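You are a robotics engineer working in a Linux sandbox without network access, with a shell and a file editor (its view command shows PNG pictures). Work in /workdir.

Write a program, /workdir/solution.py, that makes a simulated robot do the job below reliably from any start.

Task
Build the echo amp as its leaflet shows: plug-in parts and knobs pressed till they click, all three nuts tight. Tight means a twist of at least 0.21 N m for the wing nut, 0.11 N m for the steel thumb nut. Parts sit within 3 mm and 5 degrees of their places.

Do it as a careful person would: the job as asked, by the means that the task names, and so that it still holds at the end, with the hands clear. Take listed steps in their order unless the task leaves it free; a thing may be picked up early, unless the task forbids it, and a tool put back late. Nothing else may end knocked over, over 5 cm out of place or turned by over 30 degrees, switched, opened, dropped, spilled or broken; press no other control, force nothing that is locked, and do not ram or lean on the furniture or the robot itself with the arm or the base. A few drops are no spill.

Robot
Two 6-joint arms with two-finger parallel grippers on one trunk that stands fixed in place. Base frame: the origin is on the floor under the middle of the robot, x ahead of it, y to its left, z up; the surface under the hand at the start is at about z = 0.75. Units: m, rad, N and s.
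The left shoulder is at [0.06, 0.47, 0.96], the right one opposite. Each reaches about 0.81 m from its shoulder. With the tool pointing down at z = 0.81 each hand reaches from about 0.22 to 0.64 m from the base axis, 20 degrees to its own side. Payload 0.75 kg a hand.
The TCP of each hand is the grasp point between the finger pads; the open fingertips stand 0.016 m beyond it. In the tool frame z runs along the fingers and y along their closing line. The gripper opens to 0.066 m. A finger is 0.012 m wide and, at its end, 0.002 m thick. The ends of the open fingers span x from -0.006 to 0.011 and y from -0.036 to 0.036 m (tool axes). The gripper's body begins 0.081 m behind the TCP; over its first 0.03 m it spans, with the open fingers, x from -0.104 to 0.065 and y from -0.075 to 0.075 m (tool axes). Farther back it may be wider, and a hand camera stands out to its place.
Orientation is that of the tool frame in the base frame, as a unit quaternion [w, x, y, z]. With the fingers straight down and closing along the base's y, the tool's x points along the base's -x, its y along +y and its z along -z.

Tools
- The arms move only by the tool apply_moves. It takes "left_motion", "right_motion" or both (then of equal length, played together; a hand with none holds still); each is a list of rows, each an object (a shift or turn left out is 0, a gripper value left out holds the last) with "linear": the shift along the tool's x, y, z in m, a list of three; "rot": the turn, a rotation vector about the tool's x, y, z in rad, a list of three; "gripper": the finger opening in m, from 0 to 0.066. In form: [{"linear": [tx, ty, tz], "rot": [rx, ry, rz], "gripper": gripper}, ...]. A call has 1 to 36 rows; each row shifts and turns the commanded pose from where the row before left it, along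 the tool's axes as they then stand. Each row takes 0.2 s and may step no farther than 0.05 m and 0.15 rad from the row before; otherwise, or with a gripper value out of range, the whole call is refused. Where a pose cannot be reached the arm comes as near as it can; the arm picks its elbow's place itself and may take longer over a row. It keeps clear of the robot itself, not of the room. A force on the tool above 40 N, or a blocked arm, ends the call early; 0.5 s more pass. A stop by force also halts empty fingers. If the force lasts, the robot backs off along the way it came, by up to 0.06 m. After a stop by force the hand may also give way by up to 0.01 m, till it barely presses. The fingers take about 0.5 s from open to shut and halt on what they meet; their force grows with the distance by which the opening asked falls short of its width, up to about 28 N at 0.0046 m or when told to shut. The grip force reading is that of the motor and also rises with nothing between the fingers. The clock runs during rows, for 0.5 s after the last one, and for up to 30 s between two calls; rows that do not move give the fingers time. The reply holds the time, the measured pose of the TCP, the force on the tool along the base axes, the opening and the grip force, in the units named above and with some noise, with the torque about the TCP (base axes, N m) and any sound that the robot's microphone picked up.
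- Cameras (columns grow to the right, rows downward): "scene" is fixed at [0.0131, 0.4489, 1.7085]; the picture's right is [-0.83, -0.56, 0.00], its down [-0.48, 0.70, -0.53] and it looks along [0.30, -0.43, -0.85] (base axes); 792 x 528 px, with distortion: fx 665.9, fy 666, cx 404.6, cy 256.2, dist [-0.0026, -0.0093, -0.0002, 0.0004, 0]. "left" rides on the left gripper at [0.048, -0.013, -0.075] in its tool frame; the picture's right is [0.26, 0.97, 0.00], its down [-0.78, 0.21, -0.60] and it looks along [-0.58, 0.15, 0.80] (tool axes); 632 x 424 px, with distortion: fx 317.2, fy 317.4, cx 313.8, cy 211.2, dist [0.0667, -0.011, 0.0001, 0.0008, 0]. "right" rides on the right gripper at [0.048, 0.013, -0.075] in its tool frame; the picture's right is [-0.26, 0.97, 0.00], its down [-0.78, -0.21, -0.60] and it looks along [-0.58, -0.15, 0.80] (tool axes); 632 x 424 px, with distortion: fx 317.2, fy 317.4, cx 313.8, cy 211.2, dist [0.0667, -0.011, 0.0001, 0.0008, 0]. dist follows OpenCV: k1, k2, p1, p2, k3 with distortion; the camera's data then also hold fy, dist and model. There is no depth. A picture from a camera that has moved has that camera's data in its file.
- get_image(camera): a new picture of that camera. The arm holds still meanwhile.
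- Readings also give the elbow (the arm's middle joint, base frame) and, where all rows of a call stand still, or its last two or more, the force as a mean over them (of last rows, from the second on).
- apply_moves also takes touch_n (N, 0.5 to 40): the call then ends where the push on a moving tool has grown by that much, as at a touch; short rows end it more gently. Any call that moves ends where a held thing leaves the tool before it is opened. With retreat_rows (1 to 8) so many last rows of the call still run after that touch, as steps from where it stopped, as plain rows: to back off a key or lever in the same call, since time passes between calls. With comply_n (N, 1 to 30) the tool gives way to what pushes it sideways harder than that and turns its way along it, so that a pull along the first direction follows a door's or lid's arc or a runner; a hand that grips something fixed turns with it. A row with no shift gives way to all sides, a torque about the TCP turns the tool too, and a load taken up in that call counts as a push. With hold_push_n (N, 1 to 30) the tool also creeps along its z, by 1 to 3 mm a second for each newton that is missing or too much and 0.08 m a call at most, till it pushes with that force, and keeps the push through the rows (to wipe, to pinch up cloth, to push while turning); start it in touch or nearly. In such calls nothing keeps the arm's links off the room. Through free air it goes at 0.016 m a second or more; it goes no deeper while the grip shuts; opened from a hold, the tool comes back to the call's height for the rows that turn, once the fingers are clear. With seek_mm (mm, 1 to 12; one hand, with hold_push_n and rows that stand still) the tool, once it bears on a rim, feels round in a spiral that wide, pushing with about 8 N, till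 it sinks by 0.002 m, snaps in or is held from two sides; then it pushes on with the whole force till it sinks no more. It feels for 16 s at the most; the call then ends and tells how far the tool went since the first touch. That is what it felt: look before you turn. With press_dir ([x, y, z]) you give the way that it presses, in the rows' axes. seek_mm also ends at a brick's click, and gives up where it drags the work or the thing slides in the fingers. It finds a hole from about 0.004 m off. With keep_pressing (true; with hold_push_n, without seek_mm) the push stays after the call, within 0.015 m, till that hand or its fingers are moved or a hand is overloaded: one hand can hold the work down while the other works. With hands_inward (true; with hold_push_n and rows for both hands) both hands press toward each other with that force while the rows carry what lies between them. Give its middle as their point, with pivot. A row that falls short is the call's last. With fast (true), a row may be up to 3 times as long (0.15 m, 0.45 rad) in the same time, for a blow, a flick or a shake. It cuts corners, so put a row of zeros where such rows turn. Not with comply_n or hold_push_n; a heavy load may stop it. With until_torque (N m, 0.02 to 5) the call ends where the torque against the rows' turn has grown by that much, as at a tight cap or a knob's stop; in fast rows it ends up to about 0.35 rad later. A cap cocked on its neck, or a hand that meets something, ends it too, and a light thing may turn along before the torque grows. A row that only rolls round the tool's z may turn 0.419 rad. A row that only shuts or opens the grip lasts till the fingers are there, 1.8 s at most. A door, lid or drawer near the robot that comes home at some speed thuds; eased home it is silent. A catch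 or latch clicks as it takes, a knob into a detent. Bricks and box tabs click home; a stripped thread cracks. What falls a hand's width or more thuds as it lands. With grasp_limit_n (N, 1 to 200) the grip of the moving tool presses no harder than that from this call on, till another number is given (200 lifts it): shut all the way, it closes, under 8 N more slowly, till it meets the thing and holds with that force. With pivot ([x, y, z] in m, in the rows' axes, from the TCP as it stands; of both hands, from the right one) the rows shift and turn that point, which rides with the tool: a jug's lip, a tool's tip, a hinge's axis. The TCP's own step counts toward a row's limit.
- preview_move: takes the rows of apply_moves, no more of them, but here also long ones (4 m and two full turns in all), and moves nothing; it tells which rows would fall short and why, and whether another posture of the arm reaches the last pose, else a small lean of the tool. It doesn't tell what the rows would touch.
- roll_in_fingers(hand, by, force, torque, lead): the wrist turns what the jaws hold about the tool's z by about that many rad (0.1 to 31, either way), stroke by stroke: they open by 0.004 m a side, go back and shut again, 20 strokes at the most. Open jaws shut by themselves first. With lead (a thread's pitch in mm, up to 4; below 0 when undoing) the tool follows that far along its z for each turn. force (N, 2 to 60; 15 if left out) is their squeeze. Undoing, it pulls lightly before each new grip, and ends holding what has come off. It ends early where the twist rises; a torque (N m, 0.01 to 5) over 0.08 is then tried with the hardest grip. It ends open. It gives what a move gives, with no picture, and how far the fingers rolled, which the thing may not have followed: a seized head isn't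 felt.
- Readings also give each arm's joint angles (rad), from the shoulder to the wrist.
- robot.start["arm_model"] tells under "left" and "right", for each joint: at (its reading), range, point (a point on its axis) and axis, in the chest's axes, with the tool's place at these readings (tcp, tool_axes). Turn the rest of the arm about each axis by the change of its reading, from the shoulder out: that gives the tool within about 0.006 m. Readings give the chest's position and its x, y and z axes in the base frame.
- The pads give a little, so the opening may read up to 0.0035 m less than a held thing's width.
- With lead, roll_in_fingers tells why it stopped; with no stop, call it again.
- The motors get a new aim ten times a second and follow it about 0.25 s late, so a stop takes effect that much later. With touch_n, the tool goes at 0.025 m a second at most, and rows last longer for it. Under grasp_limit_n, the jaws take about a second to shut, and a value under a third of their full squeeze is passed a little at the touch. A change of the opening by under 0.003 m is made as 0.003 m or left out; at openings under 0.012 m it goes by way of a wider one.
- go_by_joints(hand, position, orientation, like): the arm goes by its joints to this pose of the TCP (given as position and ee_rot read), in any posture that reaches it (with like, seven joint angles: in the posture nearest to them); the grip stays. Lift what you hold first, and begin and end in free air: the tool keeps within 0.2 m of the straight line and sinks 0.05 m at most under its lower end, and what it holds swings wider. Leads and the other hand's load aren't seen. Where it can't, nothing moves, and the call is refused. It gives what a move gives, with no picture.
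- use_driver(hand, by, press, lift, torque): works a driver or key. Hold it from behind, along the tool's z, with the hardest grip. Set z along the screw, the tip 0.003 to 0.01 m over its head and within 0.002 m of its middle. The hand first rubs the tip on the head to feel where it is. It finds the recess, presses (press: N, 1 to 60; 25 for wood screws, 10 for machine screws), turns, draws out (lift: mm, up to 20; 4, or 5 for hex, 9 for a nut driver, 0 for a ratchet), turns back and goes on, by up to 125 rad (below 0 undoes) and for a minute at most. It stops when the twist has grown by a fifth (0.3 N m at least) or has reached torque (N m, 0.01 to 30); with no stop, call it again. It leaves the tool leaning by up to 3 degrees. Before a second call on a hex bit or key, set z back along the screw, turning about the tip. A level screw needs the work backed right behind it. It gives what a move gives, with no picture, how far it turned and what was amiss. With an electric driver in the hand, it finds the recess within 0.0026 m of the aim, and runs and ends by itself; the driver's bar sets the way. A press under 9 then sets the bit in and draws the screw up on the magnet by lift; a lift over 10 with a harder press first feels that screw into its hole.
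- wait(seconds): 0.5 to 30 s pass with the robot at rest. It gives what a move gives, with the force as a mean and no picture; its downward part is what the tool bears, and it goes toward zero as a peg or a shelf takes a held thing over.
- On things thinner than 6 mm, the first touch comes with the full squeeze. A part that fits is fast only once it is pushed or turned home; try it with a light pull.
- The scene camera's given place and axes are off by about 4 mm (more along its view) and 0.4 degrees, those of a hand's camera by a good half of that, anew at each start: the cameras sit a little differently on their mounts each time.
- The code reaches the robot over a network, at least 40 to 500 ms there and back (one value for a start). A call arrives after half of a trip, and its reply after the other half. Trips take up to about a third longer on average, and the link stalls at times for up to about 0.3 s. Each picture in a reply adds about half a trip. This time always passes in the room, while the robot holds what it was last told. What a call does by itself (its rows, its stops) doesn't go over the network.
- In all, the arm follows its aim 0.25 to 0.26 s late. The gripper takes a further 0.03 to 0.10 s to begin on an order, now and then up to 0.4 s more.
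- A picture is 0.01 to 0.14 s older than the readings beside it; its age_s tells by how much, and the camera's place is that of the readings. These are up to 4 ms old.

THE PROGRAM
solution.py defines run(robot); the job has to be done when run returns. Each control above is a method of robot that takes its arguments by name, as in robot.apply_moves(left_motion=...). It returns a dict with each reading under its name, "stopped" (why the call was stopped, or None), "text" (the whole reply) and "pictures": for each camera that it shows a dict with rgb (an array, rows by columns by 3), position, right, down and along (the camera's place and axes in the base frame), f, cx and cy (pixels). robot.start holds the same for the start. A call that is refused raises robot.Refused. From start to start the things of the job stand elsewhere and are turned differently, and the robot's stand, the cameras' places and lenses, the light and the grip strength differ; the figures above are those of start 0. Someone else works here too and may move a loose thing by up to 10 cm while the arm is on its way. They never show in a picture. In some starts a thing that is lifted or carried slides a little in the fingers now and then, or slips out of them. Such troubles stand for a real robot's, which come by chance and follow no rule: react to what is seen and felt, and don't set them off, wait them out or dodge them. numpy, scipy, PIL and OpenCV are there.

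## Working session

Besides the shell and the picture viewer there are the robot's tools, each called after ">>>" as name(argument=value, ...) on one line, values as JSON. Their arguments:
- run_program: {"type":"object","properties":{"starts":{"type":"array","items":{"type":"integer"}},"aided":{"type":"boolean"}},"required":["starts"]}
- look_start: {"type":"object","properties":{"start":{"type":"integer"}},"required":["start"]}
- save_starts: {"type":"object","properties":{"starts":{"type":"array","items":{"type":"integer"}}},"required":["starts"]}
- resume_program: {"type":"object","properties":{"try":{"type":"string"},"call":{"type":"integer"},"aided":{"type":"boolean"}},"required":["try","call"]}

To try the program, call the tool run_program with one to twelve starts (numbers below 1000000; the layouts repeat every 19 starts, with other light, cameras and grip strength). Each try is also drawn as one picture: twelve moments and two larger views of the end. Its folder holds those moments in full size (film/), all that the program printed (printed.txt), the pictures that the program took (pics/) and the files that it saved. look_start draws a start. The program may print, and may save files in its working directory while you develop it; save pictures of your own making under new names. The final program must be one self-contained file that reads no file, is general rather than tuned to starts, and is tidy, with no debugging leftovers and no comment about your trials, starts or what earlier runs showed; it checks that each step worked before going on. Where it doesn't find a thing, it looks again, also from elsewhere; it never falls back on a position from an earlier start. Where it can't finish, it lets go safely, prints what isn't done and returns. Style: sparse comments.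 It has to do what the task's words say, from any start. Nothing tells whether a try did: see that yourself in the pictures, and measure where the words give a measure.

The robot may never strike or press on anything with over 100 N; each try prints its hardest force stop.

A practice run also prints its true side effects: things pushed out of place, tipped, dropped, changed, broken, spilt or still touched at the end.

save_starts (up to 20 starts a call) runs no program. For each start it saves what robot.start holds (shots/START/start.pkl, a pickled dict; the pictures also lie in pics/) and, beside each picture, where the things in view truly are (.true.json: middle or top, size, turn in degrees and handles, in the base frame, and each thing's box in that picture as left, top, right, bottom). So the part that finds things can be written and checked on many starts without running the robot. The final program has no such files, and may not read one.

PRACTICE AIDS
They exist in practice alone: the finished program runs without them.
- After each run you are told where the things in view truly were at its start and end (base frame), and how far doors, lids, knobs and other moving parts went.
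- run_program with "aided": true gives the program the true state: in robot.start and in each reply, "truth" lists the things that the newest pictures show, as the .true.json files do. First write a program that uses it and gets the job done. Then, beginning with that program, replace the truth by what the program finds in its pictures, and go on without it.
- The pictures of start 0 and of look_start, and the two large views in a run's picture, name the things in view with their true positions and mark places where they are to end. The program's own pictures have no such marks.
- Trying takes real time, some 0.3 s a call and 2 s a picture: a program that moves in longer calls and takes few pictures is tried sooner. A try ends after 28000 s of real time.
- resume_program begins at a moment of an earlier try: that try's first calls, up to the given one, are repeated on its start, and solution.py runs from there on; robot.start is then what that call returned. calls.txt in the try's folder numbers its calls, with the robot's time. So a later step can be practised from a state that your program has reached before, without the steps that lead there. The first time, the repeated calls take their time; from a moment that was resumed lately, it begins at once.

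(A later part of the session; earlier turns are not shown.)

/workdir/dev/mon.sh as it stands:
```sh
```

```bash
cd /workdir; ls runs | grep ^068; for d in runs/068_*; do echo $d; ls $d | head -20 | tr '\n' ' '; echo; wc -l $d/log.txt 2>/dev/null; done; free -m; df -h /workdir | tail -1; cat dev/mem.py; cat dev/mon.sh
```

```text
068_start249
068_start251
068_start252
068_start253
068_start255
068_start256
068_start257
068_start258
068_start259
068_start260
068_start261
068_start262
runs/068_start249
calls.txt f1.state f2.state f3.state f4.state film film.png joints.log log.txt pics pre2.state pre3.state pre4.state pre5.state printed.txt s10_1.state s11_1.state s12_1.state s12_2.state s13_2.state 
533 runs/068_start249/log.txt
runs/068_start251
joints.log log.txt pics printed.txt solution.py tour1.pkl 
0 runs/068_start251/log.txt
runs/068_start252
joints.log log.txt pics printed.txt solution.py tour1.pkl 
0 runs/068_start252/log.txt
runs/068_start253
joints.log log.txt pics printed.txt solution.py tour1.pkl 
0 runs/068_start253/log.txt
runs/068_start255
joints.log log.txt pics printed.txt solution.py tour1.pkl 
0 runs/068_start255/log.txt
runs/068_start256
joints.log log.txt pics printed.txt solution.py tour1.pkl 
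0 runs/068_start256/log.txt
runs/068_start257
joints.log log.txt pics printed.txt solution.py tour1.pkl 
0 runs/068_start257/log.txt
runs/068_start258
joints.log log.txt pics printed.txt solution.py tour1.pkl 
0 runs/068_start258/log.txt
runs/068_start259
calls.txt f1.state f2.state f3.state f4.state f5.state f6.state f7.state film film.png joints.log log.txt pics pre3.state pre4.state pre5.state pre6.state pre7.state printed.txt s10_2.state 
312 runs/068_start259/log.txt
runs/068_start260
calls.txt f1.state f2.state f3.state f4.state f5.state film film.png joints.log log.txt pics pre3.state pre6.state printed.txt s10_0.state s11_0.state s12_0.state s13_0.state s14_0.state s14_1.state 
488 runs/068_start260/log.txt
runs/068_start261
joints.log log.txt pics printed.txt solution.py tour1.pkl 
0 runs/068_start261/log.txt
runs/068_start262
joints.log log.txt pics printed.txt solution.py tour1.pkl 
0 runs/068_start262/log.txt
               total        used        free      shared  buff/cache   available
Mem:            3984         396        2675          13        1163        3588
Swap:              0           0           0
/dev/vda        252G   35G   47G  43% /
import sys,runpy,resource,time
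sys.argv=sys.argv[1:];runpy.run_path(sys.argv[0],run_name='__main__');print('peak MB',resource.getrusage(0).ru_maxrss//1024,'cpu',round(time.process_time()))
```

```bash
cd /workdir/dev; wc -l src/*; cat e16.py; cat e20.py
```

```text
   257 src/p1_geom.py
   307 src/p2_parts.py
   245 src/p3_vision.py
    83 src/p4_filter.py
   250 src/p5_arm.py
   143 src/p6_room.py
   240 src/p7_find.py
   381 src/p8_world.py
   507 src/p9_bench.py
   161 src/pA_job.py
  2574 total
def run(robot): drive(robot)
import random
def run(robot):
    seed=int(robot.start['pictures']['scene']['rgb'].sum());rng=random.Random(seed)
    todo={NUT,KNOB} if rng.random()<.6 else set(rng.sample([WING,FUSE,RELAY,CAP,SINK,BLUE_MODULE],2))|{KNOB}
    _enter=Bench.enter
    def enter(self,arm,site):
        if site.kind in todo and (site.kind is not KNOB or rng.random()<.5):
            todo.discard(site.kind);thing=arm.held
            tools=site.T@site.kind.turns@inverse(thing.local)
            T=tools[np.minimum(grasp_costs(self.room(),arm,tools,arm.hold.width,1.0),50).argmin()]
            side=about(Z,rng.uniform(-1,1))@unit((self.chassis.place-site.T[:3,3])*(1,1,0))*rng.uniform(6,22)
            self.travel(arm,shifted(T,side+(site.entry+rng.uniform(6,14))*UP))
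            arm.grip(min(arm.gap+14,66));arm.rise(20);arm.grip(0);SUM.append('DROP '+thing.name);print('DROP',thing.name,thing.place.round())
            self.dropped=thing.kind;self.check_grip(arm)
        _enter(self,arm,site)
    Bench.enter=enter
    _ts=World.take_stock
    def take_stock(self,shots):
        k=getattr(self,'dropped',None)
        if k:
            print('\nTRUTH tour',self.tours,k.name,[(np.round(np.array(t['centre'])*1000),t['yaw'],t['tilt'],'amp',(apply(inverse(self.chassis.T),np.array(t['centre'])*1000)).round()) for t in SEEN.values() if kind_of(t['name']) is k])
            save(self,f'pre{self.tours}')
        _ts(self,shots)
        if k: print('\nFOUND',[(t.middle.round(),round(tilt_of(t.T)/DEG)) for t in self.all_of(k) if not t.mounted])
    World.take_stock=take_stock
    SEEN={};_pic=Arm.picture
    def picture(self):
        p=_pic(self)
        for t in self.robot.truth or []: SEEN[t['name'],tuple(np.round(t['centre'],2))]=t
        return p
    Arm.picture=picture
    _sv=Job.survey
    def survey(self): SEEN.clear();_sv(self)
    Job.survey=survey
    _f=Job.fill
    def fill(self,site): _f(self,site);self.dropped=None
    Job.fill=fill;Job.most=10
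    drive(robot)
```

```bash
cd /workdir/runs; for s in 251 252 253 262; do ls -la --time-style=full-iso 068_start$s 068_start$s/pics | head -40; cat 068_start$s/printed.txt | tail -5; done | cut -c1-150 | head -120; ls -la --time-style=full-iso 068_start249 | head -20; dmesg 2>/dev/null | tail -20
```

```text
068_start251:
total 10896
drwxr-xr-x   4 agent agent     4096 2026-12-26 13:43:22.753741362 +0000 .
drwxr-xr-x 201 agent agent     4096 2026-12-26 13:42:14.941738502 +0000 ..
drwxr-xr-x   2 agent agent     4096 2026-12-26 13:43:20.673741274 +0000 .link
-rw-r--r--   1 agent agent    19545 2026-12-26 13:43:19.845741239 +0000 joints.log
-rw-r--r--   1 agent agent        0 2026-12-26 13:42:15.995273897 +0000 log.txt
drwxr-xr-x   2 agent agent     4096 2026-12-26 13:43:20.666176013 +0000 pics
-rw-r--r--   1 agent agent        0 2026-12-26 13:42:15.446058484 +0000 printed.txt
-rw-r--r--   1 agent agent     2042 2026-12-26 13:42:14.948800168 +0000 solution.py
-rw-r--r--   1 agent agent 11112586 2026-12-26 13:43:22.897741368 +0000 tour1.pkl

068_start251/pics:
total 10640
drwxr-xr-x 2 agent agent   4096 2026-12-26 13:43:20.666176013 +0000 .
drwxr-xr-x 4 agent agent   4096 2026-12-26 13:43:22.753741362 +0000 ..
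-rw-r--r-- 1 agent agent    272 1970-01-01 00:00:00.000000000 +0000 000_left.json
-rw-r--r-- 1 agent agent 354821 1970-01-01 00:00:00.000000000 +0000 000_left.png
-rw-r--r-- 1 agent agent    278 1970-01-01 00:00:00.000000000 +0000 000_right.json
-rw-r--r-- 1 agent agent 312508 1970-01-01 00:00:00.000000000 +0000 000_right.png
-rw-r--r-- 1 agent agent    279 1970-01-01 00:00:00.000000000 +0000 000_scene.json
-rw-r--r-- 1 agent agent 581604 1970-01-01 00:00:00.000000000 +0000 000_scene.png
-rw-r--r-- 1 agent agent    274 1970-01-01 00:00:00.000000000 +0000 003_left.json
-rw-r--r-- 1 agent agent 348188 1970-01-01 00:00:00.000000000 +0000 003_left.png
-rw-r--r-- 1 agent agent    275 1970-01-01 00:00:00.000000000 +0000 006_left.json
-rw-r--r-- 1 agent agent 349630 1970-01-01 00:00:00.000000000 +0000 006_left.png
-rw-r--r-- 1 agent agent    275 1970-01-01 00:00:00.000000000 +0000 008_left.json
-rw-r--r-- 1 agent agent 341912 1970-01-01 00:00:00.000000000 +0000 008_left.png
-rw-r--r-- 1 agent agent    274 1970-01-01 00:00:00.000000000 +0000 010_left.json
-rw-r--r-- 1 agent agent 323914 1970-01-01 00:00:00.000000000 +0000 010_left.png
-rw-r--r-- 1 agent agent    275 1970-01-01 00:00:00.000000000 +0000 013_left.json
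-rw-r--r-- 1 agent agent 327855 1970-01-01 00:00:00.000000000 +0000 013_left.png
-rw-r--r-- 1 agent agent    275 1970-01-01 00:00:00.000000000 +0000 015_left.json
-rw-r--r-- 1 agent agent 306607 1970-01-01 00:00:00.000000000 +0000 015_left.png
-rw-r--r-- 1 agent agent    274 1970-01-01 00:00:00.000000000 +0000 017_left.json
-rw-r--r-- 1 agent agent 329722 1970-01-01 00:00:00.000000000 +0000 017_left.png
-rw-r--r-- 1 agent agent    275 1970-01-01 00:00:00.000000000 +0000 020_left.json
-rw-r--r-- 1 agent agent 363251 1970-01-01 00:00:00.000000000 +0000 020_left.png
-rw-r--r-- 1 agent agent    276 1970-01-01 00:00:00.000000000 +0000 022_left.json
-rw-r--r-- 1 agent agent 352348 1970-01-01 00:00:00.000000000 +0000 022_left.png
068_start252:
total 12040
drwxr-xr-x   4 agent agent     4096 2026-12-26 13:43:19.821741238 +0000 .
drwxr-xr-x 201 agent agent     4096 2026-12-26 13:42:14.941738502 +0000 ..
drwxr-xr-x   2 agent agent     4096 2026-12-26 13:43:17.797741153 +0000 .link
-rw-r--r--   1 agent agent    19545 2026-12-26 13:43:17.081741123 +0000 joints.log
-rw-r--r--   1 agent agent        0 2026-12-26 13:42:14.533738485 +0000 log.txt
drwxr-xr-x   2 agent agent     4096 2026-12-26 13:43:17.786050423 +0000 pics
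-rw-r--r--   1 agent agent        0 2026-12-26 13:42:13.946099291 +0000 printed.txt
-rw-r--r--   1 agent agent     2042 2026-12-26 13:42:13.461660814 +0000 solution.py
-rw-r--r--   1 agent agent 12284817 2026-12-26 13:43:19.949741244 +0000 tour1.pkl

068_start252/pics:
total 12008
drwxr-xr-x 2 agent agent   4096 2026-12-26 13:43:17.786050423 +0000 .
drwxr-xr-x 4 agent agent   4096 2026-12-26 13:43:19.821741238 +0000 ..
-rw-r--r-- 1 agent agent    275 1970-01-01 00:00:00.000000000 +0000 000_left.json
-rw-r--r-- 1 agent agent 413556 1970-01-01 00:00:00.000000000 +0000 000_left.png
-rw-r--r-- 1 agent agent    278 1970-01-01 00:00:00.000000000 +0000 000_right.json
-rw-r--r-- 1 agent agent 362162 1970-01-01 00:00:00.000000000 +0000 000_right.png
-rw-r--r-- 1 agent agent    279 1970-01-01 00:00:00.000000000 +0000 000_scene.json
-rw-r--r-- 1 agent agent 632073 1970-01-01 00:00:00.000000000 +0000 000_scene.png
-rw-r--r-- 1 agent agent    273 1970-01-01 00:00:00.000000000 +0000 003_left.json
-rw-r--r-- 1 agent agent 416225 1970-01-01 00:00:00.000000000 +0000 003_left.png
-rw-r--r-- 1 agent agent    274 1970-01-01 00:00:00.000000000 +0000 006_left.json
-rw-r--r-- 1 agent agent 408578 1970-01-01 00:00:00.000000000 +0000 006_left.png
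-rw-r--r-- 1 agent agent    275 1970-01-01 00:00:00.000000000 +0000 008_left.json
-rw-r--r-- 1 agent agent 405639 1970-01-01 00:00:00.000000000 +0000 008_left.png
-rw-r--r-- 1 agent agent    271 1970-01-01 00:00:00.000000000 +0000 010_left.json
-rw-r--r-- 1 agent agent 395996 1970-01-01 00:00:00.000000000 +0000 010_left.png
-rw-r--r-- 1 agent agent    274 1970-01-01 00:00:00.000000000 +0000 013_left.json
-rw-r--r-- 1 agent agent 379281 1970-01-01 00:00:00.000000000 +0000 013_left.png
-rw-r--r-- 1 agent agent    275 1970-01-01 00:00:00.000000000 +0000 015_left.json
-rw-r--r-- 1 agent agent 373108 1970-01-01 00:00:00.000000000 +0000 015_left.png
-rw-r--r-- 1 agent agent    276 1970-01-01 00:00:00.000000000 +0000 017_left.json
-rw-r--r-- 1 agent agent 409232 1970-01-01 00:00:00.000000000 +0000 017_left.png
-rw-r--r-- 1 agent agent    274 1970-01-01 00:00:00.000000000 +0000 020_left.json
-rw-r--r-- 1 agent agent 431798 1970-01-01 00:00:00.000000000 +0000 020_left.png
-rw-r--r-- 1 agent agent    276 1970-01-01 00:00:00.000000000 +0000 022_left.json
-rw-r--r-- 1 agent agent 411145 1970-01-01 00:00:00.000000000 +0000 022_left.png
068_start253:
total 12880
drwxr-xr-x   4 agent agent     4096 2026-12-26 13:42:47.521739876 +0000 .
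drwxr-xr-x 201 agent agent     4096 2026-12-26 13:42:14.941738502 +0000 ..
drwxr-xr-x   2 agent agent     4096 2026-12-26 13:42:46.673739840 +0000 .link
-rw-r--r--   1 agent agent    19545 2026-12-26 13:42:45.829739805 +0000 joints.log
-rw-r--r--   1 agent agent        0 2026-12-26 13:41:36.353736874 +0000 log.txt
drwxr-xr-x   2 agent agent     4096 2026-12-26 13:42:46.662837982 +0000 pics
-rw-r--r--   1 agent agent        0 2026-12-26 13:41:35.878707793 +0000 printed.txt
-rw-r--r--   1 agent agent     2042 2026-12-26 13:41:35.383395049 +0000 solution.py
-rw-r--r--   1 agent agent 13146011 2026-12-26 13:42:47.545739877 +0000 tour1.pkl

068_start253/pics:
total 12952
drwxr-xr-x 2 agent agent   4096 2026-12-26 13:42:46.662837982 +0000 .
drwxr-xr-x 4 agent agent   4096 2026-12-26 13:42:47.521739876 +0000 ..
-rw-r--r-- 1 agent agent    274 1970-01-01 00:00:00.000000000 +0000 000_left.json
-rw-r--r-- 1 agent agent 420764 1970-01-01 00:00:00.000000000 +0000 000_left.png
-rw-r--r-- 1 agent agent    278 1970-01-01 00:00:00.000000000 +0000 000_right.json
-rw-r--r-- 1 agent agent 405235 1970-01-01 00:00:00.000000000 +0000 000_right.png
-rw-r--r-- 1 agent agent    278 1970-01-01 00:00:00.000000000 +0000 000_scene.json
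-rw-r--r-- 1 agent agent 697259 1970-01-01 00:00:00.000000000 +0000 000_scene.png
-rw-r--r-- 1 agent agent    276 1970-01-01 00:00:00.000000000 +0000 003_left.json
-rw-r--r-- 1 agent agent 421183 1970-01-01 00:00:00.000000000 +0000 003_left.png
-rw-r--r-- 1 agent agent    276 1970-01-01 00:00:00.000000000 +0000 006_left.json
-rw-r--r-- 1 agent agent 423149 1970-01-01 00:00:00.000000000 +0000 006_left.png
-rw-r--r-- 1 agent agent    274 1970-01-01 00:00:00.000000000 +0000 008_left.json
-rw-r--r-- 1 agent agent 409974 1970-01-01 00:00:00.000000000 +0000 008_left.png
-rw-r--r-- 1 agent agent    276 1970-01-01 00:00:00.000000000 +0000 010_left.json
-rw-r--r-- 1 agent agent 405896 1970-01-01 00:00:00.000000000 +0000 010_left.png
-rw-r--r-- 1 agent agent    273 1970-01-01 00:00:00.000000000 +0000 013_left.json
-rw-r--r-- 1 agent agent 401139 1970-01-01 00:00:00.000000000 +0000 013_left.png
-rw-r--r-- 1 agent agent    275 1970-01-01 00:00:00.000000000 +0000 015_left.json
-rw-r--r-- 1 agent agent 397205 1970-01-01 00:00:00.000000000 +0000 015_left.png
-rw-r--r-- 1 agent agent    276 1970-01-01 00:00:00.000000000 +0000 017_left.json
-rw-r--r-- 1 agent agent 407873 1970-01-01 00:00:00.000000000 +0000 017_left.png
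-rw-r--r-- 1 agent agent    272 1970-01-01 00:00:00.000000000 +0000 020_left.json
-rw-r--r-- 1 agent agent 427989 1970-01-01 00:00:00.000000000 +0000 020_left.png
-rw-r--r-- 1 agent agent    275 1970-01-01 00:00:00.000000000 +0000 022_left.json
-rw-r--r-- 1 agent agent 408910 1970-01-01 00:00:00.000000000 +0000 022_left.png
total 354156
drwxr-xr-x   5 agent agent     4096 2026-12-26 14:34:29.621870717 +0000 .
drwxr-xr-x 201 agent agent     4096 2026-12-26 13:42:14.941738502 +0000 ..
-rw-r--r--   1 agent agent    55158 1970-01-01 00:00:00.000000000 +0000 calls.txt
-rw-r--r--   1 agent agent  9602492 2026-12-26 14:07:15.033801773 +0000 f1.state
-rw-r--r--   1 agent agent  9639443 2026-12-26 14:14:20.608574286 +0000 f2.state
-rw-r--r--   1 agent agent  9678356 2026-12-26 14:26:33.347695412 +0000 f3.state
-rw-r--r--   1 agent agent  9721664 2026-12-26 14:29:44.703356510 +0000 f4.state
drwxr-xr-x   2 agent agent     4096 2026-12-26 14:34:29.457870710 +0000 film
-rw-r--r--   1 agent agent  1404424 1970-01-01 00:00:00.000000000 +0000 film.png
-rw-r--r--   1 agent agent  1131878 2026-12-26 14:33:46.705868907 +0000 joints.log
-rw-r--r--   1 agent agent    29529 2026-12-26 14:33:44.846089883 +0000 log.txt
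drwxr-xr-x   2 agent agent    36864 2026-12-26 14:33:44.669868821 +0000 pics
-rw-r--r--   1 agent agent  9602386 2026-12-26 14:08:22.878010948 +0000 pre2.state
-rw-r--r--   1 agent agent  9639343 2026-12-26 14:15:14.101821979 +0000 pre3.state
-rw-r--r--   1 agent agent  9679158 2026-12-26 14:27:26.352945754 +0000 pre4.state
-rw-r--r--   1 agent agent  9729543 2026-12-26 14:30:43.265861170 +0000 pre5.state
-rw-r--r--   1 agent agent      446 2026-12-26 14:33:46.705868907 +0000 printed.txt
-rw-r--r--   1 agent agent  9638768 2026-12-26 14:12:06.742465818 +0000 s10_1.state
-rw-r--r--   1 agent agent  9638773 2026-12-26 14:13:10.865816782 +0000 s11_1.state
```

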